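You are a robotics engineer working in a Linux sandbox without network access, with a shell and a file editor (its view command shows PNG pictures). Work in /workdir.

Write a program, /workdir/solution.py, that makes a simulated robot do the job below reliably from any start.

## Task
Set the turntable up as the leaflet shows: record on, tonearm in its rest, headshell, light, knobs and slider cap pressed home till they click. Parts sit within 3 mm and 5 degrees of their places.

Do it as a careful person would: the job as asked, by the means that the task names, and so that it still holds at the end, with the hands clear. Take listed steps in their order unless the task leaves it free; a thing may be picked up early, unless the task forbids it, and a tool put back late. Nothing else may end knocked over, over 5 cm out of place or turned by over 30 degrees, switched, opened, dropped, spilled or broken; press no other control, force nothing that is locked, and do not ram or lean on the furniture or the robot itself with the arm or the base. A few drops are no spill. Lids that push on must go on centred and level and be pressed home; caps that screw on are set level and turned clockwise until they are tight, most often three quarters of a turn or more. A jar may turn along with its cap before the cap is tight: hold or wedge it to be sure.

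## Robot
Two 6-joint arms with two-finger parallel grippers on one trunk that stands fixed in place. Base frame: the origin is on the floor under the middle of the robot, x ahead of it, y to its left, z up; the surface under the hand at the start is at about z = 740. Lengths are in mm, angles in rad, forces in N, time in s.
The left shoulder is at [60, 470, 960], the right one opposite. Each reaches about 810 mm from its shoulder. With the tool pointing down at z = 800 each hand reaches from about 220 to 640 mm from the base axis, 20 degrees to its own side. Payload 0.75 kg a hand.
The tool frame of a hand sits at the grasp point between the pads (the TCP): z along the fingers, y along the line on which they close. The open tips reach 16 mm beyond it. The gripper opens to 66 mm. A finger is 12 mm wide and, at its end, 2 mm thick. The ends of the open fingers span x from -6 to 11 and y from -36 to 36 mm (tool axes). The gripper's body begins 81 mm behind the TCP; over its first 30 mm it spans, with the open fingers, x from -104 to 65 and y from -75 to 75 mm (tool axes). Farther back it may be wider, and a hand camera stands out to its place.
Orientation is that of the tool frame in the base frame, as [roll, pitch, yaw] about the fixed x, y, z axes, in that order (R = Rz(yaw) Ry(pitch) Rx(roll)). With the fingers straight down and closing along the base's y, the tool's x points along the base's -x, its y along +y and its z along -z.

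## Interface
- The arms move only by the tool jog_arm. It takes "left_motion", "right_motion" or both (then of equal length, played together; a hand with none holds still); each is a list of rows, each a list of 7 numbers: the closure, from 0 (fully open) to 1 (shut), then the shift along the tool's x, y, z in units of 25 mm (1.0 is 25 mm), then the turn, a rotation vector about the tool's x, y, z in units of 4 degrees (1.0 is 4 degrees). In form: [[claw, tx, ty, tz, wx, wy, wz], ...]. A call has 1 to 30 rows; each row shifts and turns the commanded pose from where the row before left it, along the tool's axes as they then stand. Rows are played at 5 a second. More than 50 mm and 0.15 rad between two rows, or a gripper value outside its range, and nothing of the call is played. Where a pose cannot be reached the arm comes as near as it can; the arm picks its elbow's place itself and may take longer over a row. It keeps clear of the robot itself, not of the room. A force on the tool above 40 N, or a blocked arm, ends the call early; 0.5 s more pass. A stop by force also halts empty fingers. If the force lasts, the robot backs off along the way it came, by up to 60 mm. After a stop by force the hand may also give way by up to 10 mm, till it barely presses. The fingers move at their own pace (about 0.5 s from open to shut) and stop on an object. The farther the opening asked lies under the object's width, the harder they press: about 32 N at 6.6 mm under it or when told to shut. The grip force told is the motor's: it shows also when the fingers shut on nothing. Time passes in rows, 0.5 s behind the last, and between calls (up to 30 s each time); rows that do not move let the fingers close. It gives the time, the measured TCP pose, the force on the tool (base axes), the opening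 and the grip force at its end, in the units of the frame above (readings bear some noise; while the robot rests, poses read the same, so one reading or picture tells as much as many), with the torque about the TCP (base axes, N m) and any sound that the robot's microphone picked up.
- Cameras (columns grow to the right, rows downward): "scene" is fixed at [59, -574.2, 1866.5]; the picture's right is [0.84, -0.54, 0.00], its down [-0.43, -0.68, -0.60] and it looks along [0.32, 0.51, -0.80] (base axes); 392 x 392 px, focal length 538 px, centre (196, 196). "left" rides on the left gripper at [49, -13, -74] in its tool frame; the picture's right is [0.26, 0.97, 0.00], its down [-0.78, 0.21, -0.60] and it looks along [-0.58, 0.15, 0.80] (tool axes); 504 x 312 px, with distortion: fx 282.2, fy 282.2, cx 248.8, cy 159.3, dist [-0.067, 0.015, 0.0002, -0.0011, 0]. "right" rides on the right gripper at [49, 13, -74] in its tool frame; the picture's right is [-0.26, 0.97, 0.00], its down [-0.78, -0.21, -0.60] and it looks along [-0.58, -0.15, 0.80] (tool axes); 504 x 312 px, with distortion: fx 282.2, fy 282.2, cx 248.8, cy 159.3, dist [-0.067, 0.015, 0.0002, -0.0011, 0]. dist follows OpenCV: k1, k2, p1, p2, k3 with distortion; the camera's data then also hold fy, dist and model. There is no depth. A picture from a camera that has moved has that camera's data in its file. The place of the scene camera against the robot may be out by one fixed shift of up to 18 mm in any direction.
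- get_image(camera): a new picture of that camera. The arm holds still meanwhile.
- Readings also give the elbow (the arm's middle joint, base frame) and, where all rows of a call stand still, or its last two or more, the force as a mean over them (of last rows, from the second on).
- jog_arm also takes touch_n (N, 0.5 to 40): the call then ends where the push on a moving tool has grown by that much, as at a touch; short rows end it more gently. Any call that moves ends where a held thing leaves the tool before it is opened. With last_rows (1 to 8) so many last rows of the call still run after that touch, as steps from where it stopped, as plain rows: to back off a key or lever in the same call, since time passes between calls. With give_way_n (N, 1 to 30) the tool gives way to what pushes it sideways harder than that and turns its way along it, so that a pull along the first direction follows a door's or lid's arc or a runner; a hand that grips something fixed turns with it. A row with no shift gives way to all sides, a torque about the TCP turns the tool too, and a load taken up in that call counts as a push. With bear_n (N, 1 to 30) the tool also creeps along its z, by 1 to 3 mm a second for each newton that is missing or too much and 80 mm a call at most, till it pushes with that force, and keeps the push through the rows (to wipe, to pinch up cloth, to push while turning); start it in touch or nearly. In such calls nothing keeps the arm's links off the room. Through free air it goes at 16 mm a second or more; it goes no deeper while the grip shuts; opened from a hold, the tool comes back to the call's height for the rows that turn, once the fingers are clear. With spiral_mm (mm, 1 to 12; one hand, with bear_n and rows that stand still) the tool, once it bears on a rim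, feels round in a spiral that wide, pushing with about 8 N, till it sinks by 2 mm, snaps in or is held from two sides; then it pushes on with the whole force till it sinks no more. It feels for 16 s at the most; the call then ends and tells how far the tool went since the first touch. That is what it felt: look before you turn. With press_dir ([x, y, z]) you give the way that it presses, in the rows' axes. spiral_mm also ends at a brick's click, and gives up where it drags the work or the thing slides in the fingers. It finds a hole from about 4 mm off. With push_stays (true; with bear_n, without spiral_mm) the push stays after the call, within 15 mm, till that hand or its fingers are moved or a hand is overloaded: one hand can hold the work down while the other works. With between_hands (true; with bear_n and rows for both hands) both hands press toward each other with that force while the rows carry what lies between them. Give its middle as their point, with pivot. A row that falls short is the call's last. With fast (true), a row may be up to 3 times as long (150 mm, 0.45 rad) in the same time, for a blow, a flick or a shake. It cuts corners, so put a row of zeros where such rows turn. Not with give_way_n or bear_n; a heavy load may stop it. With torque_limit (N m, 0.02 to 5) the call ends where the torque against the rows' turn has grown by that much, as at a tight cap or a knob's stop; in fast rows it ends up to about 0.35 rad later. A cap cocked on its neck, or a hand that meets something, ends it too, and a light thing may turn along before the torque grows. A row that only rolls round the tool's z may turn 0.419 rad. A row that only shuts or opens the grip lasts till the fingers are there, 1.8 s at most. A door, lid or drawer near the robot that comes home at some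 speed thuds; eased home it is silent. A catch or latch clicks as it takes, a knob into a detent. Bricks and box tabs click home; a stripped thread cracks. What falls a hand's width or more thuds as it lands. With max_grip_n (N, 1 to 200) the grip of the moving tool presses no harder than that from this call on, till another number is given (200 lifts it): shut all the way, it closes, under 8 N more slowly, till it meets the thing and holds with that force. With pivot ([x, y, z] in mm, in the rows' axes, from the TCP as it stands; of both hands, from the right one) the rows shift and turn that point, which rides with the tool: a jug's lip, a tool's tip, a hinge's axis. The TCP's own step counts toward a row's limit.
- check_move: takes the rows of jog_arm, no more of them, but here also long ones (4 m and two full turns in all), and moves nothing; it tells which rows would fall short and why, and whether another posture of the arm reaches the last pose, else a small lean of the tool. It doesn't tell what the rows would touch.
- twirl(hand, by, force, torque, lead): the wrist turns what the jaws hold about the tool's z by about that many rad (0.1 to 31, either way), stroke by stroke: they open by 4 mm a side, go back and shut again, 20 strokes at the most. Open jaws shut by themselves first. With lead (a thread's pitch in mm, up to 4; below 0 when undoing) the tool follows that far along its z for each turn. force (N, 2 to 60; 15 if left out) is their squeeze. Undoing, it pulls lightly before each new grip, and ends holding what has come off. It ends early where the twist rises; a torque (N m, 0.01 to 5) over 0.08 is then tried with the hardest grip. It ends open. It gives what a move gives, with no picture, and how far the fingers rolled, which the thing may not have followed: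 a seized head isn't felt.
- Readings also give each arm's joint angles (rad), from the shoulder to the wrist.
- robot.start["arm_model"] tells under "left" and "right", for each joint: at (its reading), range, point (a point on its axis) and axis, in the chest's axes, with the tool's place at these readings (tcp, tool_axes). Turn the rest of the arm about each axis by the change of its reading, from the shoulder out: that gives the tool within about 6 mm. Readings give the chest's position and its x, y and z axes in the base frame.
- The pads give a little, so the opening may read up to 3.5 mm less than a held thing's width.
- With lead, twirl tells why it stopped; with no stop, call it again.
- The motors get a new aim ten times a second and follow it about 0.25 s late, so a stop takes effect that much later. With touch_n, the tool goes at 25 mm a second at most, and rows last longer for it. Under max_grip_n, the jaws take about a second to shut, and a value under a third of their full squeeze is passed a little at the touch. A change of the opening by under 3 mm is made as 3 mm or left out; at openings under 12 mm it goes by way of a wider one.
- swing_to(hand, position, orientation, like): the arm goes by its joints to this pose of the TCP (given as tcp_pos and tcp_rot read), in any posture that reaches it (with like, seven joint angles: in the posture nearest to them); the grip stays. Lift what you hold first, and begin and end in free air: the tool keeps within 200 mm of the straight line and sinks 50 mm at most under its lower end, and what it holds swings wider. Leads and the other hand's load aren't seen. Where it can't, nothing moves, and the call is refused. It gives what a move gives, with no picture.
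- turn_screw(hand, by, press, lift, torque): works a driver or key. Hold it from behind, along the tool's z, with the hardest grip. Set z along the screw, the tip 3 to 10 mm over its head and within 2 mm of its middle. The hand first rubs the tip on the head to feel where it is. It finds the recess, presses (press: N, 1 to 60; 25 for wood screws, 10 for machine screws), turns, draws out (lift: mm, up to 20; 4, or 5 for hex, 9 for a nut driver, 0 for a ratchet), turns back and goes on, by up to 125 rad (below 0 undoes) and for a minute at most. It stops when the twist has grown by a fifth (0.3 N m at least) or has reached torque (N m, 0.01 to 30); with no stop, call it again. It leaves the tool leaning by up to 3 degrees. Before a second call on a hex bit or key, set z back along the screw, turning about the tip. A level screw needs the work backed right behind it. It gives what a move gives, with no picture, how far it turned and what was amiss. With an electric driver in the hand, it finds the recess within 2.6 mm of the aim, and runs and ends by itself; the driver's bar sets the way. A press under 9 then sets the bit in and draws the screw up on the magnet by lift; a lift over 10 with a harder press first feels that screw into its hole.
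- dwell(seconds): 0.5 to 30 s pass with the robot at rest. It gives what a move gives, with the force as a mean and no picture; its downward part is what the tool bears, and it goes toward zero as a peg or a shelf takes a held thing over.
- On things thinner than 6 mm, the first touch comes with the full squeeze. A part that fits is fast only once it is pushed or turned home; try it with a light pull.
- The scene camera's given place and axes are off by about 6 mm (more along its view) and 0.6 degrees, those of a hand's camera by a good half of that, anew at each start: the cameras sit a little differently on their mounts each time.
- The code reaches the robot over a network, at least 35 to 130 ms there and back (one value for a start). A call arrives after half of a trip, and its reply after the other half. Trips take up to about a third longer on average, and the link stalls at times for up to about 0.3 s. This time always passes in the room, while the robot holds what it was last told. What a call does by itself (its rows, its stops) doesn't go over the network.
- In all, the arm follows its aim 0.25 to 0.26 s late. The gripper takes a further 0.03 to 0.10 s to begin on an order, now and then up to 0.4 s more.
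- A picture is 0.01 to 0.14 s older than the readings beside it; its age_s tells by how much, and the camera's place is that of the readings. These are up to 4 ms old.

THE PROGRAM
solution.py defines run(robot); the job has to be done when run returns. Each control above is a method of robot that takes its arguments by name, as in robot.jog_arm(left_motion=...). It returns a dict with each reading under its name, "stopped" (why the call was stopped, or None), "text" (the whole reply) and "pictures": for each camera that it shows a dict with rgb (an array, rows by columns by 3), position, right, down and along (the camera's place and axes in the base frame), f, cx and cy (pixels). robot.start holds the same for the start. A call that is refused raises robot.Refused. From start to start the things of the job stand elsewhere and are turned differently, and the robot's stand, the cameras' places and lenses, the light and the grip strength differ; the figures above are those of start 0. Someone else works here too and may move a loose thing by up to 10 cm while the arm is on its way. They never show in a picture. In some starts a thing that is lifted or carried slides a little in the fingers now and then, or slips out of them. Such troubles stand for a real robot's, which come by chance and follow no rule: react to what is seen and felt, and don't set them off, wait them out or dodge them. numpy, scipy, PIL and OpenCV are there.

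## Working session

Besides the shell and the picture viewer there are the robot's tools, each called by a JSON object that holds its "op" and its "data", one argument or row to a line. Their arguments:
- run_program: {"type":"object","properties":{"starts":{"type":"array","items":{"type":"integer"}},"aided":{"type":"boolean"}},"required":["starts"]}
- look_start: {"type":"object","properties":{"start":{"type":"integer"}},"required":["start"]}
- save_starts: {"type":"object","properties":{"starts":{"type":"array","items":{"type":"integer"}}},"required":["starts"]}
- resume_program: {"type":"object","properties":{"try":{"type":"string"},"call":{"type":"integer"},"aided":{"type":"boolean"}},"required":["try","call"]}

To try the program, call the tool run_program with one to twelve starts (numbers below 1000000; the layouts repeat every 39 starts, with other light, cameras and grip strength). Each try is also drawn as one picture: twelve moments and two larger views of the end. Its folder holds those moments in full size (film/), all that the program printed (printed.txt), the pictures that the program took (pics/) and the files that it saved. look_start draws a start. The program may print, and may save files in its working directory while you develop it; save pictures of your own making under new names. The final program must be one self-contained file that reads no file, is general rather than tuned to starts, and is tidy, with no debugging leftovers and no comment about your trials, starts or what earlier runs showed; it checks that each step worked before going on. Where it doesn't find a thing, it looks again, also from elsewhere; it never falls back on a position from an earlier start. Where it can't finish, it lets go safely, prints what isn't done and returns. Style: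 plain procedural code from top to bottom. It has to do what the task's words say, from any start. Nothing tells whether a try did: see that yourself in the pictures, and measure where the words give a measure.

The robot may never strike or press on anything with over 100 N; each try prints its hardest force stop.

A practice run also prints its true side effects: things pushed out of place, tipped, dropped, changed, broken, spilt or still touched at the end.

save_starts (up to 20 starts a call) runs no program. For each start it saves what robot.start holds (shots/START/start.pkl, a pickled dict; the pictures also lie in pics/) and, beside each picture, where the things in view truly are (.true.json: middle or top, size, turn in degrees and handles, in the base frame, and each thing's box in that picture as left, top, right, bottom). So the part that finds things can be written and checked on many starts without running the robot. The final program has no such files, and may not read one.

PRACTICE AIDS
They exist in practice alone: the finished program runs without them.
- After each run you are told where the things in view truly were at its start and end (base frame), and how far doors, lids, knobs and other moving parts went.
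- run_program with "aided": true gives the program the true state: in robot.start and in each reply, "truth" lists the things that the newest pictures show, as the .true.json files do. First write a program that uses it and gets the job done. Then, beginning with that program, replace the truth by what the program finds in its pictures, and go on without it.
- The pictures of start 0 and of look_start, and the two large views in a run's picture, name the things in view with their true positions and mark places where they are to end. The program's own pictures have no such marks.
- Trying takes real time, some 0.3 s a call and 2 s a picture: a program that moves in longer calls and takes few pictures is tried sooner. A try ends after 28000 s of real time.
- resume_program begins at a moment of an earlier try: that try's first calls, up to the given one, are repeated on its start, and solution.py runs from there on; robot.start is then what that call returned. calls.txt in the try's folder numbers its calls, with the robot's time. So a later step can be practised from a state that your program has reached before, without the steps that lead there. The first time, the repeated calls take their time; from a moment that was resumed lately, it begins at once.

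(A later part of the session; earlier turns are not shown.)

```bash
cd /workdir && cat src/30_fit.py src/60_sight.py
```

```text
# ---------------------------------------------------------------- fitting shapes to pictures

def project(view, X):
    z = np.maximum(X[..., 2], 1e-3)
    x, y = X[..., 0] / z, X[..., 1] / z
    k1, k2, p1, p2, _ = view["dist"]
    r2 = np.minimum(x * x + y * y, 4)
    s = 1 + r2 * (k1 + r2 * k2)
    return np.stack([view["f"] * (x * s + 2 * p1 * x * y + p2 * (r2 + 2 * x * x)) + view["cx"],
                     view["fy"] * (y * s + p1 * (r2 + 2 * y * y) + 2 * p2 * x * y) + view["cy"]], -1)


def rays(view, pixels):
    K = np.array([[view["f"], 0, view["cx"]], [0, view["fy"], view["cy"]], [0, 0, 1]])
    xy = cv2.undistortPoints(np.asarray(pixels, float).reshape(-1, 1, 2), K, view["dist"]).reshape(-1, 2)
    return np.c_[xy, np.ones(len(xy))]


def in_picture(view, pixels, border=2):
    h, w = view["rgb"].shape[:2]
    return ((pixels >= border) & (pixels <= [w - 1 - border, h - 1 - border])).all(-1)


def pick_pixels(image, pixels, way=cv2.INTER_LINEAR):
    maps = pixels.astype(np.float32).reshape(-1, pixels.shape[-2], 2)
    out = cv2.remap(image, maps, None, way, borderMode=cv2.BORDER_REPLICATE)
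    return out.reshape(pixels.shape[:-1] + image.shape[2:])


def outline(view, form, T, blockers=(), most=700):
    """Samples of the visible outline of a shape whose pose in the camera's frame is T."""
    e = form["edges"]
    eye = inv(T)[:3, 3]
    sight = eye - e["mid"]
    a, b = (e["na"] * sight).sum(1), (e["nb"] * sight).sum(1)
    i = np.flatnonzero(np.where(e["printed"], a > 0.12 * norm(sight), a * b < 0) & (e["weight"] > 0))
    Y = apply(T, e["mid"][i])
    at = project(view, Y)
    keep = (Y[:, 2] > 15) & in_picture(view, at, 3)
    i, Y, at = i[keep], Y[keep], at[keep]
    run = project(view, Y + e["run"][i] @ T[:3, :3].T) - at
    length = norm(run)
    gap = max(2.0, length.sum() / most)
    keep = np.diff(np.floor(np.cumsum(length) / gap), prepend=0) > 0
    keep[keep] = ~hidden(e["mid"][i[keep]], eye, form["solids"], -0.25)
    for other, T_other, margin in blockers:
        back = inv(T_other)
        keep[keep] = ~hidden(apply(back, Y[keep]), back[:3, 3], other["solids"], margin)
    i, Y, at, run = i[keep], Y[keep], at[keep], run[keep]
    normal = unit(run[:, ::-1] * [1, -1])
    inward = project(view, Y + 0.2 * unit(e["inner"][i] - e["mid"][i]) @ T[:3, :3].T) - at
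    normal *= np.where((inward * normal).sum(1) > 0, -1, 1)[:, None]
    return dict(X=e["mid"][i], at=at, normal=normal, colour=e["colour"][i], piece=e["piece"][i],
                weight=e["weight"][i])


def tint(rgb):
    """Redness, yellowness and the logarithm of brightness."""
    r, g, b = np.moveaxis(np.maximum(rgb, 0), -1, 0)
    level = (r + g + b) / 3 + 25
    return np.stack([(r - g) / level, ((r + g) / 2 - b) / level, np.log(level - 15)], -1)


def edge_score(change, level, tint_change, colour):
    """How much a change of colour, from inside to outside, looks like the edge of that colour."""
    size = norm(change)
    hint = TINTS[colour]
    gate = np.clip(hint[..., 3] - 6 * (tint_change * hint[..., :3]).sum(-1), 0.03, 1)
    return gate * size / (size + 0.2 * level + 10)


def edge_candidates(view, line, reach):
    """Offsets and scores of the edges that lie across each sample of an outline."""
    s = np.arange(-reach - 1.5, reach + 1.51, 0.5)
    along = line["normal"][:, None, ::-1] * [1, -1]
    at = line["at"][:, None] + s[:, None] * line["normal"][:, None]
    profile = sum(pick_pixels(view["image"], at + k * along, cv2.INTER_CUBIC) for k in (-1, 0, 1)) / 3
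    change = (profile[:, 3:-1] + profile[:, 4:] - profile[:, 1:-3] - profile[:, :-4]) * 0.6
    tints = tint(profile)
    score = edge_score(change, norm(profile[:, 2:-2]), tints[:, 4:] - tints[:, :-4], line["colour"][:, None])
    size = norm(change)
    before, here, after = size[:, :-2], size[:, 1:-1], size[:, 2:]
    peak = (here >= before) & (here > after)
    offset = s[3:-3] + 0.25 * (before - after) / np.minimum(before - 2 * here + after, -1e-6) * peak
    return offset, score[:, 1:-1] * peak


def pixel_motion(view, T, X):
    """How the pictures of points move with a small step of their shape."""
    at = project(view, apply(T, X))
    ways = [np.broadcast_to(a, X.shape) for a in EYE] + [np.cross(a, X) for a in EYE]
    return np.stack([(project(view, apply(T, X + 1e-3 * way)) - at) * 1e3 for way in ways], -1)


def slopes_of(view):
    """A picture's colour slopes and brightness. They are bulky, so they are kept for one picture only."""
    if JOB.sloped_view is not view:
        soft = cv2.GaussianBlur(view["image"], (0, 0), 1.1)
        both = np.dstack([soft, tint(soft)])
        JOB.sloped_view, JOB.slopes = view, (3 * np.gradient(both, axis=1), 3 * np.gradient(both, axis=0), norm(soft))
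    return JOB.slopes


def search(view, form, T, spread, blockers=(), tries=2500, keep=1):
    """The best poses near T, drawn at random with the given spread and narrowed down."""
    line = outline(view, form, T, blockers, most=160)
    if len(line["X"]) < 12:
        return [T]
    dx, dy, level = slopes_of(view)
    motion = pixel_motion(view, T, line["X"]) @ spread
    nx, ny = line["normal"].T[:, None, :, None].astype(np.float32)

    def rate(z):
        at = np.rint(line["at"] + np.einsum("nij,kj->kni", motion, z)).astype(int)
        seen = in_picture(view, at)
        u, v = np.moveaxis(at * seen[..., None], -1, 0)
        change = dx[v, u] * nx + dy[v, u] * ny
        score = edge_score(change[..., :3], level[v, u], change[..., 3:], line["colour"])
        return np.where(seen, score, 0.1) @ line["weight"] / line["weight"].sum() - 0.004 * (z * z).sum(1)

    rng = np.random.default_rng(0)
    z = rng.normal(size=(tries, spread.shape[1]))
    score = np.concatenate([rate(part) for part in np.array_split(z, tries // 400 + 1)])
    best = np.argsort(-score)[:12]
    z, score = z[best], score[best]
    for size in (0.4, 0.25, 0.15, 0.1, 0.05):
        trial = z[:, None] + size * rng.normal(size=(len(z), 30, z.shape[1]))
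        trial[:, 0] = z
        rating = rate(trial.reshape(-1, z.shape[1])).reshape(len(z), -1)
        z, score = trial[np.arange(len(z)), rating.argmax(1)], rating.max(1)
    found = []
    for k in np.argsort(-score):
        if all(norm(motion @ (z[k] - other)).mean() > 3 for other in found):
            found.append(z[k])
    return [T @ step_pose(spread @ x) for x in found[:keep]]


def refine(view, form, T, prior, spread, blockers=(), widths=(2.5, 1.2, 0.7)):
    """Draws the shape's outline onto the picture's edges. Steps from the prior pose are spread @ z."""
    z = np.linalg.lstsq(spread, step_of(inv(prior) @ T), rcond=None)[0]
    result = dict(T=T, support=0.0, count=0, evidence=0.0, information=np.zeros((6, 6)))
    for width in widths:
        T = prior @ step_pose(spread @ z)
        line = outline(view, form, T, blockers)
        if len(line["X"]) < 10:
            return dict(result, support=0.0, evidence=0.0)
        offset, score = edge_candidates(view, line, np.ceil(2.5 * width))
        J = np.einsum("ni,nij->nj", line["normal"], pixel_motion(view, T, line["X"]))
        A, z0, rows = J @ spread, z, np.arange(len(J))
        for w in (width, width, 0.8 * width, 0.7 * width, 0.7 * width):
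            miss = offset - (A @ (z - z0))[:, None]
            likely = score ** 2 * np.exp(-0.5 * (miss / w) ** 2)
            best = likely.argmax(1)
            weight = line["weight"] * likely[rows, best] / (likely[rows, best] + 0.06) / (EDGE_NOISE * max(w, 0.6)) ** 2
            z = z + np.linalg.solve((A.T * weight) @ A + np.eye(len(z)), (A.T * weight) @ miss[rows, best] - z)
        hit = (score * (np.abs(offset - (A @ (z - z0))[:, None]) < 1.0)).max(1)
        good = np.clip((hit - 0.1) / 0.2, 0, 1)
        result = dict(T=prior @ step_pose(spread @ z), support=good @ line["weight"] / line["weight"].sum(),
                      count=len(J), evidence=(good - 0.4) @ line["weight"], information=(J.T * weight) @ J,
                      surprise=norm(z))
    return result


def fit(view, form, T, spread, blockers=(), tries=2500, keep=2):
    """The pose of a shape in the camera's frame, from a guess T that is known to within the spread."""
    starts = search(view, form, T, spread, blockers, tries, keep)
    return max((refine(view, form, start, T, spread, blockers) for start in starts), key=lambda r: r["evidence"])


# ---------------------------------------------------------------- measuring things that are about where expected

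def holder(name):
    return next((hand for hand, arm in ARMS.items() if arm.held == name), None)


def blockers_in(view, but):
    """The fingers and all things other than the named ones, as they stand in a camera's frame."""
    eye = inv(view["T"])
    found = [(finger_shape(view["width"]), inv(camera_pose(view["hand"])), 0.8)]
    found += [(SHAPES[name], eye @ T, -0.5 if name == "base" else 0.3) for name, T in PLACES.items()
              if name not in (*but, "unseen")]
    for hand, arm in ARMS.items():
        if arm.held not in (None, *but):
            found.append((SHAPES[arm.held], eye @ tool_pose(hand) @ arm.hold, 1.5))
        if hand != view["hand"]:
            found += [(form, eye @ tool_pose(hand), 2) for form in (finger_shape(arm.width), SHAPES["hand"])]
    return found


def add_sighting(view, found, stand):
    JOB.sightings.append(dict(hand=view["hand"], q=view["q"], stand=stand, T=found["T"],
                              information=found["information"]))
    calibrate()
    view["T"] = tool_pose(view["hand"], view["q"]) @ camera_pose(view["hand"])
    if JOB.stands:
        note_base(JOB.stands[-1])


def add_stand(T):
    """Notes that the base now stands somewhere else."""
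    JOB.stands.append(pose(rz(heading(T[:3, 0])), [*T[:2, 3], TABLE]))


def sight_fingers(view):
    """Measures how the camera sits against the fingers."""
    eye = ARMS[view["hand"]].camera
    found = fit(view, finger_shape(view["width"]), inv(eye), carry_matrix(eye) * ERROR_SPREADS[7], tries=4000)
    if found["support"] > 0.7:
        add_sighting(view, found, None)
    return found["support"] > 0.7


def note_base(base):
    """Notes where the base and the parts that sit on it are."""
    PLACES["base"] = base
    for name, T in JOB.seated.items():
        PLACES[name] = base @ T


def fit_base(view, T, spread):
    """Fits the base, with the parts on it hiding what is behind them. A good fit is then freed of the guess's pull."""
    covers = [dict(s, middle=apply(seat, s["middle"]), planes=s["planes"] @ inv(seat))
              for name, seat in JOB.seated.items() for s in SHAPES[name]["solids"]]
    form = dict(SHAPES["base"], solids=SHAPES["base"]["solids"] + covers)
    blockers = blockers_in(view, ["base", *JOB.seated])
    found = fit(view, form, T, spread, blockers, tries=6000, keep=3)
    trace("base", view, found)
    if found["support"] > 0.7 and found["count"] > 100:
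        freed = refine(view, form, found["T"], found["T"], 3 * spread, blockers, (1, 0.7))
        found.update(T=freed["T"], information=freed["information"])
    return found


def sight_base(view):
    """The base's pose as a picture shows it, or as noted if it shows little of it. The calibration learns from it."""
    expected, A, noise = sighting_slopes(view["hand"], view["q"], len(JOB.stands) - 1)
    for slide in (0, 7):
        doubt = 2 * A @ JOB.doubt @ A.T + 16 * noise + slide ** 2 * np.diag([1, 1, 0, 0, 0, 3e-5])
        found = fit_base(view, expected, np.linalg.cholesky(doubt))
        if found["count"] < 60:
            break
        if found["support"] > 0.7 and (slide or found["surprise"] < 4):
            if slide:
                add_stand(view["T"] @ found["T"])
            if slide or found["count"] > 100:
                add_sighting(view, found, len(JOB.stands) - 1)
            view["shows_base"] = True
            return view["T"] @ found["T"]
    if found["count"] > 90 and found["support"] < 0.42 - 0.12 * JOB.false_alarms:
        raise Missing("base")
    return PLACES["base"]


def measure(view, name, T, axes, sizes, tries=2500, through=()):
    """Fits a thing whose pose T is known to within the sizes: three shifts and three turns in the frame axes."""
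    spread = carry_matrix(inv(T) @ axes) * sizes
    found = fit(view, SHAPES[name], inv(view["T"]) @ T, spread, blockers_in(view, [name, *through]), tries)
    trace(name, view, found)
    return SimpleNamespace(T=view["T"] @ found["T"], support=found["support"], count=found["count"],
                           evidence=found["evidence"], good=found["support"] > 0.6 and found["count"] > 25)


def measure_lying(view, name, T, doubt, turn, tries=2500, through=()):
    """Fits a thing within doubt mm and turn rad of T. It lies level, unless it has come down on another thing."""
    perched = name in JOB.handled and apply(T, SHAPES[name]["points"])[:, 2].min() > TABLE + 5
    rise, tilt = (1, 0.03) if name in DISCS else (2, 0.12) if perched else (1, 0.008)
    axes = shift(apply(T, SHAPES[name]["middle"]))
    found = measure(view, name, T, axes, [doubt, doubt, rise, tilt, tilt, turn], tries, through)
    if name == "platter" and found.good:
        spoke_turns = [found.T @ pose(rz(angle)) for angle in range(-60, 60, 10)]
        fits = [measure(view, name, T, axes, [0.3, 0.3, 0.3, 0.002, 0.002, 0.1], 100, through) for T in spoke_turns]
        found = max(fits, key=lambda candidate: candidate.evidence)
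    return found


def sight_lying(view, name):
    """Measures a thing that lies near its noted place, and notes the new one."""
    for doubt, turn in ((3, 0.06), (7, 0.2)):
        found = measure_lying(view, name, PLACES[name], doubt, turn)
        if found.good:
            PLACES[name], JOB.evidence[name] = found.T, found.evidence
            return
    raise Missing(name)


def sight_from_aside(view, hand, tool):
    """Measures along the sight line of a hand's own camera, with the other hand's picture, how a part sits in it."""
    arm = ARMS[hand]
    at, own_line = apply(tool, TIP - [0, 0, 5]), tool[:3, :3] @ ry(SIGHT_SLANT)[:, 2]
    across = unit(np.cross(at - view["T"][:3, 3], own_line))
    axes = pose(np.c_[across, np.cross(own_line, across), own_line], at)
    found = measure(view, arm.held, tool @ arm.hold, axes, [0.8, 0.3, 3, 0.012, 0.05, 0.01])
    if found.good:
        trace("aside", change=step_of(inv(axes) @ found.T @ inv(tool @ arm.hold) @ axes))
        arm.hold = inv(tool) @ found.T
    return found.good


def sight_held(view, hand):
    """Measures how a part sits in a hand. A picture tells little about how far away a small part is."""
    arm, tool = ARMS[hand], tool_pose(hand)
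    depth = min(2, (SHAPES[arm.held]["radius"] / 40) ** 2)
    for sizes in ([2, 0.6, depth, 0.025, 0.06, 0.025], [6, 1, 3 * depth + 1, 0.12, 0.3, 0.15]):
        found = measure(view, arm.held, tool @ arm.hold, tool @ pose(ry(SIGHT_SLANT), TIP - [0, 0, 5]), sizes)
        if found.good:
            trace("hold", change=step_of(inv(tool) @ found.T @ inv(arm.hold)))
            arm.hold = inv(tool) @ found.T
            return True
    return False
```

```bash
cd /workdir && cat src/65_find.py src/67_survey.py; cat cwb.py preset.py mk.sh
```

```text
# ---------------------------------------------------------------- finding things wherever they lie

def base_mask(view):
    """The pixels that the base covers where it is noted."""
    mask = np.zeros(view["rgb"].shape[:2], np.uint8)
    if "base" in PLACES:
        body = SHAPES["base"]["edges"]["mid"][SHAPES["base"]["edges"]["piece"] == 0]
        X = apply(inv(view["T"]) @ PLACES["base"], body)
        pixels = project(view, X[norm(X[:, :2]) < 2 * X[:, 2]]).astype(np.int32)
        if len(pixels):
            cv2.fillConvexPoly(mask, cv2.convexHull(pixels), 255)
    return cv2.dilate(mask, np.ones((7, 7)))


def colour_patches(view):
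    """The hulls of each colour's patches, whole and cut off at the base's outline, and the pixels of bare table."""
    hue, depth, level = cv2.split(cv2.cvtColor(view["image"], cv2.COLOR_RGB2HSV))
    table = (np.abs(hue - 45) < 20) & (np.abs(depth - 0.3) < 0.2) & (level > 45)
    if table.sum() > 3000:
        JOB.table_colour = np.median(view["image"][table], 0)
    balanced = cv2.GaussianBlur(view["image"], (0, 0), 0.6) / JOB.table_colour * TABLE_TINT
    hsv = cv2.cvtColor(balanced.astype(np.float32), cv2.COLOR_RGB2HSV)
    hsv[..., 0] = (hsv[..., 0] + 30) % 360 - 30
    patches, table, off_base = {}, cv2.inRange(hsv, *TABLE_PAINT), ~base_mask(view)
    for colour, mask in [(colour, cv2.inRange(hsv, low, high)) for colour, low, high in PAINTS] + [("odd", ~table)]:
        mask = cv2.morphologyEx(mask, cv2.MORPH_OPEN, np.ones((2, 2)))
        hulls = [cv2.convexHull(contour)[:, 0].astype(np.float32) - 1 for pixels in (mask, mask & off_base)
                 for contour in cv2.findContours(pixels, cv2.RETR_CCOMP, cv2.CHAIN_APPROX_SIMPLE)[0]
                 if cv2.contourArea(contour, True) < -15]
        patches.setdefault(colour, []).extend({hull.tobytes(): hull for hull in hulls}.values())
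    return patches, cv2.erode(table, np.ones((7, 7)))


def middle_of(hull):
    m = cv2.moments(hull)
    return np.array([m["m10"], m["m01"]]) / m["m00"]


def on_level(view, pixel, z):
    """Where the sight line of a pixel meets a level plane."""
    line = view["T"][:3, :3] @ rays(view, pixel)[0]
    return view["T"][:3, 3] + line * (z - view["T"][2, 3]) / min(line[2], -0.05)


def find_base(view):
    """Finds the base anew, by the row of coloured rings round its knobs' shafts."""
    patches = colour_patches(view)[0]
    rings = [[on_level(view, middle_of(hull), TABLE + DECK + 6 * (colour + " knob" in JOB.seated))
              for hull in patches[colour]] for colour in KNOB_SPOTS]
    yellow_spot = shift(*KNOB_SPOTS["yellow"], DECK)
    for red, yellow, blue in product(*rings):
        if abs(norm(red - blue) - 100) < 18 and norm(red + blue - 2 * yellow) < 22:
            row = pose(rz(heading(red - blue) - 90), [*(red + yellow + blue)[:2] / 3, TABLE + DECK])
            spread = carry_matrix(yellow_spot) * [3, 3, 3, 0.03, 0.03, 0.04]
            found = fit_base(view, inv(view["T"]) @ row @ inv(yellow_spot), spread)
            if found["support"] > 0.7 and found["count"] > 100:
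                add_stand(view["T"] @ found["T"])
                add_sighting(view, found, len(JOB.stands) - 1)
                return True
    return False


def floor_under(view, pixel, height):
    """The level of the highest top on which a thing may lie that is seen at the pixel, that high above its foot."""
    floors = [TABLE]
    for name in PLACES.keys() & PERCHES:
        slab = SHAPES[name]["solids"][0]
        top = apply(PLACES[name], slab["points"])[:, 2].max()
        foot = on_level(view, pixel, top + height) - (height + 0.5) * UP
        if distance_to(slab, apply(inv(PLACES[name]), foot)[None])[0] < 0:
            floors.append(top)
    return max(floors)


def patch_poses(view, hull, form, rest, handled):
    """The poses in which a shape in that rest would best fill a patch of its colour, with how well they do."""
    points, area, pixel, eye = form["painted"], cv2.contourArea(hull), middle_of(hull), inv(view["T"])
    middle = (points.min(0) + points.max(0)) / 2
    mark = apply(rest, middle)
    at = on_level(view, pixel, mark[2] + (floor_under(view, pixel, mark[2]) if handled else TABLE))
    share = area / np.pi / (view["f"] * norm(points - middle).max() / apply(eye, at)[2]) ** 2
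    if abs(at[0] - 480) > 330 or abs(at[1]) > 600 or not 0.04 < share < 1.7:
        return []
    rated = []
    for turn in range(0, 360 // form["order"] if abs(rest[2, 2]) > 0.99 else 360, 15):
        T = pose(rz(turn), at) @ shift(-mark) @ rest
        drawn = cv2.convexHull(project(view, apply(eye @ T, points)).astype(np.float32))
        shared = cv2.intersectConvexConvex(drawn, hull)[0]
        rated.append((shared / (area + cv2.contourArea(drawn) - shared), T))
    return sorted(rated, key=lambda rating: -rating[0])[:4]


def guesses(view, patches, name):
    """Poses at which a thing may stand, with how far off they may be in mm and in rad."""
    if name in PLACES:
        yield PLACES[name], 3, 0.06
    for thing, stand, T in STOWAGE:
        if name == thing and stand in PLACES:
            yield PLACES[stand] @ T, 5, 0.04
        if name == stand == "rack" and thing in PLACES and abs(PLACES[thing][2, 2]) < 0.3:
            yield pose(rz(heading(PLACES[thing][:3, 2]) + 90), PLACES[thing][:3, 3]) @ shift(-T[:3, 3]), 5, 0.04
    if name == "leaflet":
        for y in (-100, 0, 100):
            yield pose(rz(-90), PLACES["base"][:3, 3] + (280, y, 0)), 35, 0.12
    form, handled = SHAPES[name], name in JOB.handled
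    rests = form["rests"] + form["falls"] if handled else form["rests"][:1]
    for hull in patches.get(form["paint"], ()):
        rated = [rating for rest in rests for rating in patch_poses(view, hull, form, rest, handled)]
        least = max([0.5] + [share - 0.12 for share, _ in rated])
        yield from ((T, 2 + form["radius"] / 20, 0.15) for share, T in rated if share > least)


def is_near(name, A, B):
    """Whether two poses of a thing are about the same."""
    form = SHAPES[name]
    axes = [2] if form["order"] > 6 else [0, 2]
    return norm(apply(A, form["middle"]) - apply(B, form["middle"])) < 4 and norm((A - B)[:3, axes].T).max() < 0.2


def overlap(name, T, other):
    """Whether a thing at T would stand where another one is noted."""
    if other in (name, "unseen") or any({name, other} == {thing, stand} for thing, stand, _ in STOWAGE):
        return False
    middle = apply(inv(PLACES[other]) @ T, SHAPES[name]["middle"])[None]
    return min(distance_to(s, middle)[0] for s in SHAPES[other]["solids"]) < 4


def take_stock(view, names):
    """Notes the loose things that a picture shows better than they were seen before, and where it shows the table."""
    patches, bare = colour_patches(view)
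    for name in names:
        tried = []
        for T, doubt, turn in guesses(view, patches, name) if name not in JOB.seated and not holder(name) else ():
            rivals = [other for other in PLACES if overlap(name, T, other)]
            if any(other not in JOB.evidence for other in rivals) or any(is_near(name, T, other) for other in tried):
                continue
            found = measure_lying(view, name, T, doubt, turn, int(150 * doubt), rivals)
            tried += [found.T if found.good else T]
            to_beat = [JOB.evidence.get(other, 0) for other in [name, *rivals]]
            least = np.clip(SHAPES[name]["radius"] / 3, 10, 22)
            if found.support > LEAST_SUPPORT.get(name, 0.7) and found.evidence > max(least, *to_beat):
                for other in rivals:
                    forget(other)
                PLACES[name], JOB.evidence[name] = found.T, found.evidence
                JOB.ends_known.discard(name)
    grid = np.array(list(product(range(100, 900, 10), range(-600, 600, 10), [TABLE])))
    pixels = project(view, apply(inv(view["T"]), grid))
    JOB.bare_table = np.vstack([JOB.bare_table, grid[in_picture(view, pixels) & (pick_pixels(bare, pixels) > 250), :2]])


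def forget(name):
    JOB.ends_known.discard(name)
    if name in PLACES:
        JOB.last_seen[name] = PLACES[name]
    for notes in (PLACES, JOB.evidence, JOB.seated):
        notes.pop(name, None)


def views_of(spots, distance=400, line=-UP, height=0):
    """Pictures of spots on the table from well above, each taken by the nearer of the empty hands."""
    for x, y in spots:
        for hand in nearer_first((x, y)):
            if not ARMS[hand].held and watch(hand, np.array([x, y, TABLE + height]), distance, line):
                yield take_picture(hand)
                break


def search_spots(near):
    """Spots from which the whole table is seen, beginning with those nearest to a point."""
    return sorted(SURVEY, key=lambda spot: norm(spot - near[:2]))


def tell_ends_apart(name):
    """Looks closely at a part's ends, to tell its top from its foot."""
    middle = apply(PLACES[name], SHAPES[name]["middle"])
    poses, votes = [PLACES[name], PLACES[name] @ end_for_end(SHAPES[name])], np.zeros(2)
    for side in (1, -1):
        for view in views_of([middle[:2]], 200, side * poses[0][:3, 2] * [1, 1, 0] - UP):
            votes += [measure_lying(view, name, T, 3, 0.08).evidence for T in poses]
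    trace("ends", votes=votes)
    PLACES[name] = poses[votes.argmax()]
    if votes.max() < 20:
        raise Missing(name)
    JOB.ends_known.add(name)


def look_for_base(near):
    for distance in (400, 340):
        if any(find_base(view) for view in views_of([near[:2], *search_spots(near)], distance)):
            return
    raise Setback("the base isn't to be seen")


def look_for(name):
    """Looks for a thing from several sides, first where it is likely to be and then all over the table."""
    kin = [other for *pair, _ in STOWAGE if name in pair for other in pair if other in PLACES]
    near = JOB.last_seen.get(name, PLACES[(*kin, "base")[0]])[:3, 3]
    for spots, (distance, line) in product(([near[:2]], search_spots(near)), OUTLOOKS):
        for view in views_of(spots, distance, line):
            sight_base(view)
            take_stock(view, THINGS)
            if name in PLACES:
                return
    JOB.handled.add(name)
    raise Setback(f"the {name} isn't to be seen")


def tour(hand):
    """Pictures of the base from several sides and in several postures, which teach how the arm truly stands."""
    park(OTHER[hand])
    nudges = list(product(range(-30, 31, 15), (-10, 0, 10, 20), (-20, 0, 20)))
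    for spot, distance, side, tilt, spin in TOUR:
        target = apply(PLACES["base"], (*spot, DECK))
        azimuth = heading(target - SHOULDERS[hand]) + side
        turns = [tool_turn(azimuth + a, tilt + b, spin + c) for a, b, c in nudges]
        if go_to_view(hand, target, distance, turns, np.abs(nudges) @ [1, 2, 1] / 15):
            view = take_picture(hand)
            try:
                sight_base(view)
            except Missing:
                if not find_base(view):
                    look_for_base(target)
            yield view


def get_bearings():
    """Finds the base, calibrates both arms on it and notes what lies on the table."""
    PLACES["unseen"] = shift(0, 0, TABLE)
    for hand in ARMS:
        sight_fingers(make_view(hand, JOB.robot.start["pictures"][hand]))
    look_for_base(np.array([500, -60]))
    views = [*tour("right"), *tour("left")]
    for view in views:
        view["T"] = tool_pose(view["hand"], view["q"]) @ camera_pose(view["hand"])
    survey = []
    for view in views_of(SURVEY):
        take_stock(view, THINGS)
        survey.append(view)
    for view in survey + views:
        take_stock(view, [name for name in THINGS if name not in PLACES or name in ("rack", "leaflet")])
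    for name in THINGS:
        if name not in PLACES:
            trace("look again", name=name)
            with suppress(Setback):
                look_for(name)
    del PLACES["unseen"]


import pickle,glob,sys,re,numpy as np,cv2,importlib
def load(d,S):
    L,A=pickle.load(open(d+'/log.pkl','rb'))[:2];S.ARMS.update({h:S.SimpleNamespace(**a) for h,a in A.items()});V=[v for t,v in L if t=='view']
    txt=open(d+'/log.txt').read();n0=int(re.search(r"DROP.*\n *(\d+)",txt)[1]);c=np.array(eval(re.search(r"DROP.*?centre': (\[.*?\])",txt)[1]))
    out=[]
    for v in V:
        if v['n']<=n0 or 'base' not in v['places']: continue
        t=v['truth']['counterweight']
        if np.linalg.norm(np.array(t['centre'])-c)>3: continue
        b=v['truth']['turntable base'];B=S.pose(S.rz(b['yaw']),[*b['centre'][:2],740]);E=v['places']['base']
        v['cw']=c+(E[:3,3]-B[:3,3]);v['image']=v['rgb'].astype(np.float32);out.append(v)
    return out
if __name__=='__main__':
    import new as S
    rows=[]
    for s in (306,310,321,305,326,320):
        V=load('runs/056_start%d'%s,S);row=[]
        for key in ('cw','cradle'):
            k=0
            for v in V[2::5]:
                if 'tray' not in v['places']: continue
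                X=v['cw'] if key=='cw' else S.apply(v['places']['tray'],(0,-25.5,25));Xc=S.apply(S.inv(v['T']),X)
                if Xc[2]<50: continue
                p=S.project(v,Xc[None])[0];h=int(32*v['f']/Xc[2])
                if not(h<p[0]<504-h and h<p[1]<312-h) or k>=(7 if key=='cw' else 3): continue
                x,y=p.astype(int);row.append(cv2.resize(v['rgb'][y-h:y+h,x-h:x+h,::-1],(130,130),interpolation=cv2.INTER_CUBIC));k+=1
            row+=[np.zeros((130,130,3),np.uint8)]*((7 if key=='cw' else 3)-k)
        rows.append(np.hstack(row))
    cv2.imwrite('v/a.png',np.vstack(rows))

def next_part():
    return next((n for n in ('tonearm','counterweight') if not is_done(n)),None)
_pu=pick_up;DROPPED=[]
def pick_up(name,leg):
    _pu(name,leg)
    if name=='counterweight' and not DROPPED:
        DROPPED.append(1);rng=np.random.default_rng(int(abs(PLACES['base'][:2,3]).sum()*10))
        h=leg.hand;d=PLACES['tray'][:3,:3]@np.r_[rng.uniform(-12,12),rng.uniform(0,30),rng.uniform(3,25)]
        glide(h,moved(tool_pose(h),d),pace=8);set_opening(h,40);set_opening(h,0)
        JOB.robot.get_image(camera=h);print('DROP',TRUTH.get('counterweight'))
        check_hold(h)
#!/bin/bash
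cat src/*.py dbg.py "$@" > solution.py && python -c "import solution;solution.run"
```

```bash
cd /workdir && cat src/80_handle.py
```

```text
# ---------------------------------------------------------------- picking up and putting down

def check_hold(hand):
    """Makes sure that the part is still between the fingers. Gives a picture, and whether that shows how it sits."""
    if ARMS[hand].width < EMPTY_WIDTH:
        raise Setback(f"the {ARMS[hand].held} has left the fingers")
    view = take_picture(hand)
    return view, sight_held(view, hand)


def reach_for(leg):
    """Takes an open hand to just short of the start of a leg, and gives its picture from there."""
    park(OTHER[leg.hand])
    if leg.start.opening < ARMS[leg.hand].width:
        set_opening(leg.hand, leg.start.opening)
    go_to(leg.hand, leg.start.tool @ shift(0, 0, -STANDOFF), leg.start.back)
    set_opening(leg.hand, leg.start.opening)
    return take_picture(leg.hand)


def is_cornered(leg):
    """Whether fingers that met a part askew have it by its corners, instead of having turned it."""
    return leg.start.askew and ARMS[leg.hand].width + PAD_GIVE > leg.width + 2


def take_hold(name, leg):
    """Shuts the fingers on a thing at its noted place. Gives how it then sits in the hand."""
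    hand, arm, stance = leg.hand, ARMS[leg.hand], leg.start
    T = PLACES[name] @ inv(stance.pose) @ stance.tool
    if norm(T[:3, 3] - stance.tool[:3, 3]) > 12 or angle_between(T, stance.tool) > 15:
        raise Setback(f"the {name} has been moved")
    arm.retreat = T @ shift(0, 0, -STANDOFF)
    glide(hand, T @ shift(0, 0, -16), pace=8)
    settle(hand, T @ shift(0, 0, -16), TIP, 1.8, T[:3, 2])
    glide(hand, T, pace=5)
    if gap_between(tool_pose(hand), T, TIP)[:3] @ T[:3, 2] > 5:
        raise Setback(f"the fingers met something on the way to the {name}")
    settle(hand, T, TIP, 1.3)
    trace("settled", miss=gap_between(tool_pose(hand), T, TIP))
    set_opening(hand, 0)
    trace("shut", width=arm.width, wanted=leg.width, miss=gap_between(tool_pose(hand), T, TIP))
    if arm.width < EMPTY_WIDTH or not -4.5 < arm.width + PAD_GIVE - leg.width < (12 if stance.askew else 4.5):
        set_opening(hand, stance.opening)
        raise Setback(f"the fingers didn't shut on the {name} as they should")
    return inv(tool_pose(hand)) @ (PLACES[name] if is_cornered(leg) else T @ stance.hold)


def pick_up(name, leg):
    hand, arm, view = leg.hand, ARMS[leg.hand], reach_for(leg)
    PLACES[name] = leg.start.pose
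    sight_lying(view, name)
    arm.hold = take_hold(name, leg)
    arm.held, arm.grip, arm.retreat = name, arm.width, moved(tool_pose(hand), leg.start.leave)
    forget(name)
    JOB.handled.add(name)
    arm.mishaps = 2 if is_cornered(leg) else 0
    withdraw(hand)
    check_hold(hand)


def ease_off(hand):
    """Takes away the push that a hand has built up."""
    arm = ARMS[hand]
    play(hand, np.linspace(arm.aim, aim_for(hand, arm.q, 0), 5)[1:])


def note_release(hand):
    """Notes that what a hand holds now lies where the hand has it."""
    arm = ARMS[hand]
    JOB.ends_known.add(arm.held)
    PLACES[arm.held], JOB.evidence[arm.held], arm.held = tool_pose(hand) @ arm.hold, 0, None


def back_away(hand, opening):
    """Opens the fingers and draws them back."""
    set_opening(hand, opening)
    ARMS[hand].retreat = tool_pose(hand) @ shift(0, 0, -STANDOFF)
    withdraw(hand)


def let_go(hand, opening):
    ease_off(hand)
    note_release(hand)
    back_away(hand, opening)


def lower_onto_table(hand, T, opening):
    ARMS[hand].retreat = tool_pose(hand)
    glide(hand, moved(T, 4 * UP), pace=6)
    glide(hand, moved(T, -1.5 * UP), pace=3, free=False)
    trace("down", miss=gap_between(tool_pose(hand), T, TIP))
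    let_go(hand, opening)


def set_down(name, leg):
    """Stands a part on the table, to take it anew."""
    hand, stance = leg.hand, leg.end
    go_to(hand, moved(stance.tool, stance.leave), stance.away)
    check_hold(hand)
    lower_onto_table(hand, stance.pose @ inv(ARMS[hand].hold), stance.opening)
    sight_lying(take_picture(hand), name)


def put_aside(hand):
    """Puts what a hand holds down on a free spot, whichever way up."""
    arm = ARMS[hand]
    with suppress(Setback):
        park(OTHER[hand])
    points = np.vstack([apply(arm.hold, SHAPES[arm.held]["points"]), finger_shape(arm.width + 12)["points"]])
    radius = SHAPES[arm.held]["radius"]
    spots = free_spots(arm.held, np.vstack([circle_points(0.4 * radius, 0), circle_points(radius, 0)]))
    middle = apply(arm.hold, SHAPES[arm.held]["middle"])
    poses = np.array([pose(R, spot - R @ middle * [1, 1, 0] + (32 - (points @ R[2]).min()) * UP)
                      for spot in spots for R in downward_turns(hand, spot)]).reshape(-1, 4, 4)
    T = go_to_best(hand, poses, 5 * poses[:, 2, 2] + 5 * np.abs(poses[:, 2, 1]), 15)
    if T is None:
        raise Setback(f"there is no room to put the {arm.held} down")
    lower_onto_table(hand, moved(T, -29 * UP), arm.width + 12)


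def drag(hand, end):
    """Takes the tool and the thing that it has hold of to the end pose, pulling harder for as long as it lags."""
    arm, start, scale = ARMS[hand], tool_pose(hand), np.repeat([1, 80], 3)
    whole, force, done = gap_between(start, end) * scale, 0, 0
    step = 6 / norm(whole)
    for _ in range(30):
        q = exact_joints(hand, between(start, end, min(done + step, 1)), arm.q)
        pull = force * (unit(whole[:3]) + 0.3 * UP) @ jacobian(hand, q, TIP)[:3]
        aim = aim_for(hand, q, np.tanh((q - arm.q) / 0.002)) + COMPLIANCE * pull
        if joint_room(hand, q) < 0 or play(hand, np.linspace(arm.aim, aim, 3)[1:], rest=2):
            break
        before, done = done, gap_between(start, tool_pose(hand)) * scale @ whole / (whole @ whole)
        force += 2.5 * (done - before < step / 3)
        trace("tow", done=100 * done, n=force, miss=gap_between(tool_pose(hand), between(start, end, done)), force=arm.force)
        if done > 1 - step / 2 or force > 30:
            break


def tow(thing, goal, leg):
    """Takes hold of the base or the rack and slides it to the goal."""
    hand, view = leg.hand, reach_for(leg)
    if thing == "base":
        sight_base(view)
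    else:
        with suppress(Missing):
            sight_lying(view, thing)
    before, hold = PLACES[thing], take_hold(thing, leg)
    drag(hand, goal @ inv(leg.start.pose) @ tool_pose(hand))
    ease_off(hand)
    T = tool_pose(hand) @ hold
    note_slid(thing, pose(rz(heading(T[:3, 0])), [*T[:2, 3], TABLE]))
    back_away(hand, leg.start.opening)
    if thing == "base":
        JOB.weight_in_doubt = "counterweight" in JOB.seated
        add_stand(PLACES["base"])
        calibrate()
        look_for_base(PLACES["base"][:3, 3])
    way = (PLACES[thing] - before)[:3, 3]
    trace("towed", thing=thing, wanted=(goal - before)[:3, 3], way=way, turn=wrap(heading(PLACES[thing][:3, 0]) - heading(before[:3, 0])))
    if norm(way) < 5 and angle_between(PLACES[thing], before) < 5:
        raise Setback(f"the {thing} didn't slide")
    JOB.towed[thing] = JOB.towed.get(thing, 0) + way


# ---------------------------------------------------------------- seating the parts

def seat_frame(view, name, base):
    """The base as seen in a picture, shifted by as much as the part that takes the named one sits off its place."""
    host = PARTS[name].host
    if host not in JOB.seated:
        return base
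    nominal, T = PARTS[host].seat, base @ JOB.seated[host]
    doubt, tilt = (0.7, 0.004) if PARTS[host].round else (0.4, 0.025)
    found = measure(view, host, T, T @ shift(0, 0, 8), [doubt, doubt, 0.4, tilt, tilt, 0.012], tries=600)
    actual = inv(base) @ found.T if found.good else JOB.seated[host]
    trace("host", change=step_of(inv(nominal) @ actual))
    return base @ (shift(actual[:3, 3] - nominal[:3, 3]) if PARTS[host].round else actual @ inv(nominal))


def come_close(hand, entry, way, nose, hover):
    """Comes up to the entry in steps that all go the same way, so that no joint has to turn back at the end."""
    ARMS[hand].retreat = moved(entry, -way * max(hover + 4, (entry - tool_pose(hand))[:3, 3] @ way))
    for left in (0.5 * hover, 0):
        glide(hand, moved(entry, -way * left), pace=4)
    settle(hand, entry, nose, 0.7, way, tries=10)
    trace("close", miss=gap_between(tool_pose(hand), entry, nose))


def wiggle(hand, T, nose, way, radius):
    """Bears lightly on a rim at T while the nose twists and rubs across the hole, each time in a new direction."""
    q, steps = exact_joints(hand, T, ARMS[hand].q), np.arange(29)
    J = jacobian(hand, q, nose)
    spots = radius * np.sin(steps * np.pi / 4)[:, None] * np.c_[np.cos(0.14 * steps), np.sin(0.14 * steps)]
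    moves = np.c_[spots @ np.linalg.svd(way[None])[2][1:], np.outer(0.012 * radius * np.sin(steps * np.pi / 7), way)]
    path = q + moves @ np.linalg.pinv(J).T
    aims = aim_for(hand, path[1:], np.tanh(np.diff(path, axis=0) / 0.0007))
    play(hand, aims + COMPLIANCE * (4 * way @ J[:3]), rest=2)


def push_in(hand, T, nose, way, slack):
    """Slides a part onto its seat at T, a few mm at a time, till no more than the slack is left."""
    def left():
        return gap_between(tool_pose(hand), T, nose)[:3] @ way

    radii = [1.6, 2.2, 3, 4, 5][:2 if JOB.part == "light" and not ARMS[hand].mishaps else 5]
    while left() > slack and JOB.part not in JOB.clicked:
        goal = max(left() - 6, 0)
        glide(hand, moved(T, -way * goal), pace=3, free=False)
        if left() > max(goal + 2.5, slack):
            trace("stuck", goal=goal, left=left(), miss=gap_between(tool_pose(hand), moved(T, -way * left()), nose))
            if not radii:
                raise Setback("the part doesn't go in")
            if left() < 5:
                slack = 5
            wiggle(hand, moved(T, -way * left()), nose, way, radii.pop(0))
    trace("in", left=left(), miss=gap_between(tool_pose(hand), T, nose))


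def press(hand, T, point, way, most, lean=np.zeros(3)):
    """Pushes harder step by step, keeping the point in line with T, till something clicks or gives way."""
    arm = ARMS[hand]
    for _ in range(round(most / 2.5)):
        J, gap = jacobian(hand, arm.q, point), gap_between(tool_pose(hand), T, point)
        left = gap[:3] @ way
        if JOB.part in JOB.clicked or left < -4:
            break
        gap[:3] -= left * way
        step = COMPLIANCE * (2.5 * (way + lean) @ J[:3]) + 0.6 * np.linalg.pinv(J) @ gap
        if play(hand, arm.aim + np.outer([0.5, 1], step), rest=3):
            break
    trace("press", n=2.5 * _ + 2.5, left=gap_between(tool_pose(hand), T, point)[:3] @ way, miss=gap_between(tool_pose(hand), T, point), force=arm.force)


def bear_down(hand, tops, prices, force):
    """Presses with the shut fingertips on the best of some points of the base's frame.

    Gives how far above that point they end, or None if no point is in reach.
    """
    set_opening(hand, 0)
    base, turns = PLACES["base"], downward_turns(hand, apply(PLACES["base"], tops[0]))
    poses = np.array([pose(R, top + 12 * UP - R @ TIP) for top in apply(base, tops) for R in turns])
    costs = np.repeat(prices, len(turns)) + 8 * poses[:, 2, 2] + 4 * np.abs(poses[:, 2, 1])
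    over = go_to_best(hand, poses, costs, 6)
    if over is None:
        return None
    T = moved(sight_base(take_picture(hand)) @ inv(base) @ over, -12 * UP)
    come_close(hand, moved(T, 4 * UP), -UP, TIP, 8)
    glide(hand, moved(T, -UP), pace=3, free=False)
    press(hand, T, TIP, -UP, force)
    return gap_between(T, tool_pose(hand), TIP)[2]


def lift_off(hand):
    if ARMS[hand].retreat is not None:
        ease_off(hand)
        withdraw(hand)


def press_from_above(name):
    """Presses a part on its seat with the shut fingertips, till it clicks or bears the full push at its home height."""
    top = apply(JOB.seated[name], (0, 0, SHAPES[name]["points"][:, 2].max()))
    for hand in nearer_first(PLACES[name][:3, 3]):
        park(OTHER[hand])
        height = bear_down(hand, [top], [0], 32.5)
        if height is not None:
            lift_off(hand)
            if abs(height + off_seat(name, JOB.seated[name], np.eye(4))[2]) < 3:
                JOB.clicked.add(name)
            return
    raise Setback(f"no hand reaches the top of the {name}")


def trim_weight(hand, T, way):
    """Slides the counterweight along its stub till the camera sees it at its place."""
    for _ in range(8):
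        view = check_hold(hand)[0]
        base = seat_frame(view, "counterweight", sight_base(view))
        left = ((base @ PARTS["counterweight"].seat)[:3, 3] - (tool_pose(hand) @ ARMS[hand].hold)[:3, 3]) @ way
        trace("trim", left=left)
        if abs(left) < 0.9:
            break
        goal = moved(T, way * ((tool_pose(hand)[:3, 3] - T[:3, 3]) @ way + left))
        settle(hand, goal, apply(ARMS[hand].hold, (0, 0, 0)), 0.7, tries=5, free=False)


def plug_headshell(hand, T, nose, way):
    """Presses the headshell home while the other hand keeps the base from sliding."""
    other = OTHER[hand]
    bear_down(other, BRACE_SPOTS, np.abs(BRACE_SPOTS[:, 0] - PIVOT[0]) / 60, 17.5)
    press(hand, T, nose, way, 27.5, lean=-0.25 * UP)
    ease_off(hand)
    lift_off(other)
    if "headshell" not in JOB.clicked:
        raise Setback("the headshell didn't click")


def sight_seated(view, name):
    """Checks a part that has been let go on its seat, and notes it as a piece of the turntable."""
    base, part = sight_base(view), PARTS[name]
    found = measure(view, name, PLACES[name], shift(PLACES[name][:3, 3]), [2, 2, 2, 0.04, 0.04, 0.04])
    off, turn = off_seat(name, found.T, base), heading((inv(base @ part.seat) @ found.T)[:3, 0])
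    line = unit((found.T - view["T"])[:3, 3]) @ base[:3, :3]
    trace("result", off=off, tilt=np.degrees(np.arccos(min(1, abs((base @ part.seat)[:3, 2] @ found.T[:3, 2])))))
    if found.count > 25 and found.support < 0.45:
        raise Missing(name)
    if norm(off - 0.6 * (off @ line) * line) > (12 if part.clicks else 4.5) or name == "tonearm" and abs(turn) > 5:
        PLACES[name] = found.T
        raise Setback(f"the {name} is off its place")
    slides = name == "counterweight" or part.clicks and name not in JOB.clicked
    JOB.evidence.pop(name)
    JOB.seated[name] = moved(part.seat, slides * (off @ part.way) * part.way) @ pose(rz(turn))
    note_base(PLACES["base"])


def weight_error():
    """How far along its stub the counterweight sits from its place."""
    return off_seat("counterweight", JOB.seated["counterweight"], np.eye(4))[1]


def nudge_weight():
    """Slides the counterweight along its stub till a close look shows it in place. Tells whether it is in reach."""
    name, part = "counterweight", PARTS["counterweight"]
    stop = make_stop(name, part.holds, seat_poses(name), np.zeros(3))
    leg = next(iter(best_route(name, [stop, stop], part.widths, part.costs)[1]), None)
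    if not leg:
        return False
    hand, seat = leg.hand, inv(PLACES["base"]) @ leg.start.pose
    view = reach_for(leg)
    for tries_left in (3, 2, 1, 0):
        base = sight_base(view)
        found = measure(view, name, base @ part.seat, shift((base @ part.seat)[:3, 3]), [2.5, 2.5, 2, 0.03, 0.03, 0.03])
        if found.count > 25 and found.support < 0.45:
            raise Missing(name)
        error = off_seat(name, found.T, base)[1] if found.good else 0
        trace("nudge", error=error)
        JOB.seated[name] = shift(0, error, 0) @ part.seat
        if abs(error) < 1.4 or not tries_left:
            return True
        PLACES[name] = base @ shift(0, error, 0) @ seat
        take_hold(name, leg)
        with suppress(Setback):
            settle(hand, moved(tool_pose(hand), -error * base[:3, 1]), TIP, 0.5, free=False)
        ease_off(hand)
        back_away(hand, leg.start.opening)
        view = take_picture(hand)


def check_base(hand):
    """The base's pose, as seen by the hand that brings a part or, if that sees too little of it, by the other one."""
    view = take_picture(hand)
    base = sight_base(view)
    if view["shows_base"]:
        return base
    ARMS[hand].retreat = tool_pose(hand)
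    for view in views_of(apply(PLACES["base"], [(110, 0, 0), (-110, 0, 0)])[:, :2], 320):
        sight_base(view)
        if view["shows_base"]:
            break
    return PLACES["base"]


def watch_from_aside(hand, name):
    """Brings the other camera up to look across a hand's sight line, if that is needed. Tells whether it is there."""
    arm, tool = ARMS[hand], tool_pose(hand)
    target, across = apply(tool @ arm.hold, PARTS[name].nose), tool[:3, 1]
    squint = tool[:3, :3] @ ry(SIGHT_SLANT)[:, 2] @ PLACES["base"][:3, :3] @ PARTS[name].way
    across = across * np.sign(across @ (target - SHOULDERS[OTHER[hand]]))
    arm.retreat = tool
    return (abs(squint) < 0.55 or arm.mishaps > 0) and watch(OTHER[hand], target, 230, across - UP)


def sight_at_seat(hand, name, aside):
    """Measures how a part sits in the hand, and gives the frame of its seat."""
    side_view = take_picture(OTHER[hand]) if aside else None
    side_base = sight_base(side_view) if aside else None
    view, seen = check_hold(hand)
    base = sight_base(view)
    if not (aside and sight_from_aside(side_view, hand, side_base @ inv(base) @ tool_pose(hand)) or seen):
        raise Setback(f"the {name} isn't in the fingers as it should be")
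    return seat_frame(view, name, base)


def seat_part(name, leg):
    hand, arm, stance, part = leg.hand, ARMS[leg.hand], leg.end, PARTS[name]
    seat, hover = inv(PLACES["base"]) @ stance.pose, inv(PLACES["base"]) @ moved(stance.tool, stance.leave)
    go_to(hand, PLACES["base"] @ hover @ shift(0, 0, -25), stance.away)
    glide(hand, check_base(hand) @ hover, pace=8)
    aside = watch_from_aside(hand, name)
    base = sight_at_seat(hand, name, aside)
    T, way, nose = base @ seat @ inv(arm.hold), base[:3, :3] @ part.way, apply(arm.hold, part.nose)
    come_close(hand, moved(T, -way * (part.engaged + 1.5)), way, nose, min(part.hover, 12) - 1.5)
    push_in(hand, T, nose, way, min(part.engaged - 3.5, 7.5) if part.clicks else 2.5)
    if name == "counterweight":
        trim_weight(hand, T, way)
    elif name == "headshell" and name not in JOB.clicked:
        plug_headshell(hand, T, nose, way)
    else:
        press(hand, T, nose, way, 27.5 if part.clicks else 5)
    ease_off(hand)
    if part.clicks and name not in JOB.clicked:
        base = sight_at_seat(hand, name, aside)
        if norm(np.cross(gap_between(tool_pose(hand) @ arm.hold, base @ seat, part.nose)[:3], way)) > 3:
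            raise Setback(f"the {name} went in beside its place")
    note_release(hand)
    back_away(hand, stance.opening)
    sight_seated(take_picture(hand), name)
    if name == "counterweight" and abs(weight_error()) > 1.6:
        nudge_weight()


def lay_disc(name, leg):
    """Lowers a disc over the spindle, guided by the other hand's camera."""
    hand, arm, stance, part = leg.hand, ARMS[leg.hand], leg.end, PARTS[name]
    watcher, middle = OTHER[hand], apply(inv(PLACES["base"]) @ stance.pose, (0, 0, 1))

    def look(sizes):
        view = take_picture(watcher)
        base = seat_frame(view, name, sight_base(view))
        found = measure(view, name, tool_pose(hand) @ arm.hold, tool_pose(hand) @ shift(0, 0, 85), sizes)
        if not found.good:
            found = measure(view, name, tool_pose(hand) @ arm.hold, tool_pose(hand), [5, 1, 5, 0.06, 0.25, 0.06], 8000)
        trace("disc", change=step_of(inv(tool_pose(hand)) @ found.T @ inv(arm.hold)), off=(inv(base @ part.seat) @ found.T)[:3, 3])
        if not found.good:
            raise Setback(f"the {name} isn't in the fingers as it should be")
        arm.hold = inv(tool_pose(hand)) @ found.T
        hole = apply(arm.hold, (0, 0, 1))
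        return moved(stance.tool, apply(base, middle) - apply(stance.tool, hole)), hole

    go_to(hand, moved(stance.tool, stance.leave + 25 * UP), stance.away)
    glide(hand, moved(stance.tool, stance.leave), pace=8)
    check_hold(hand)
    arm.retreat = tool_pose(hand)
    if not watch(watcher, apply(PLACES["base"], (-30, 5, DECK + 40)), 270):
        raise Setback("the spindle can't be watched")
    T, hole = look([4, 2, 4, 0.04, 0.01, 0.04])
    come_close(hand, moved(T, UP * (part.engaged + 1.5)), -UP, hole, 10)
    T, hole = look([1, 1, 1, 0.01, 0.01, 0.01])
    settle(hand, moved(T, UP * (part.engaged + 1.5)), hole, 0.6, UP, tries=10)
    push_in(hand, T, hole, -UP, 3.5)
    let_go(hand, 14)
    PLACES[name] = PLACES["base"] @ part.seat
    sight_seated(take_picture(watcher), name)
```

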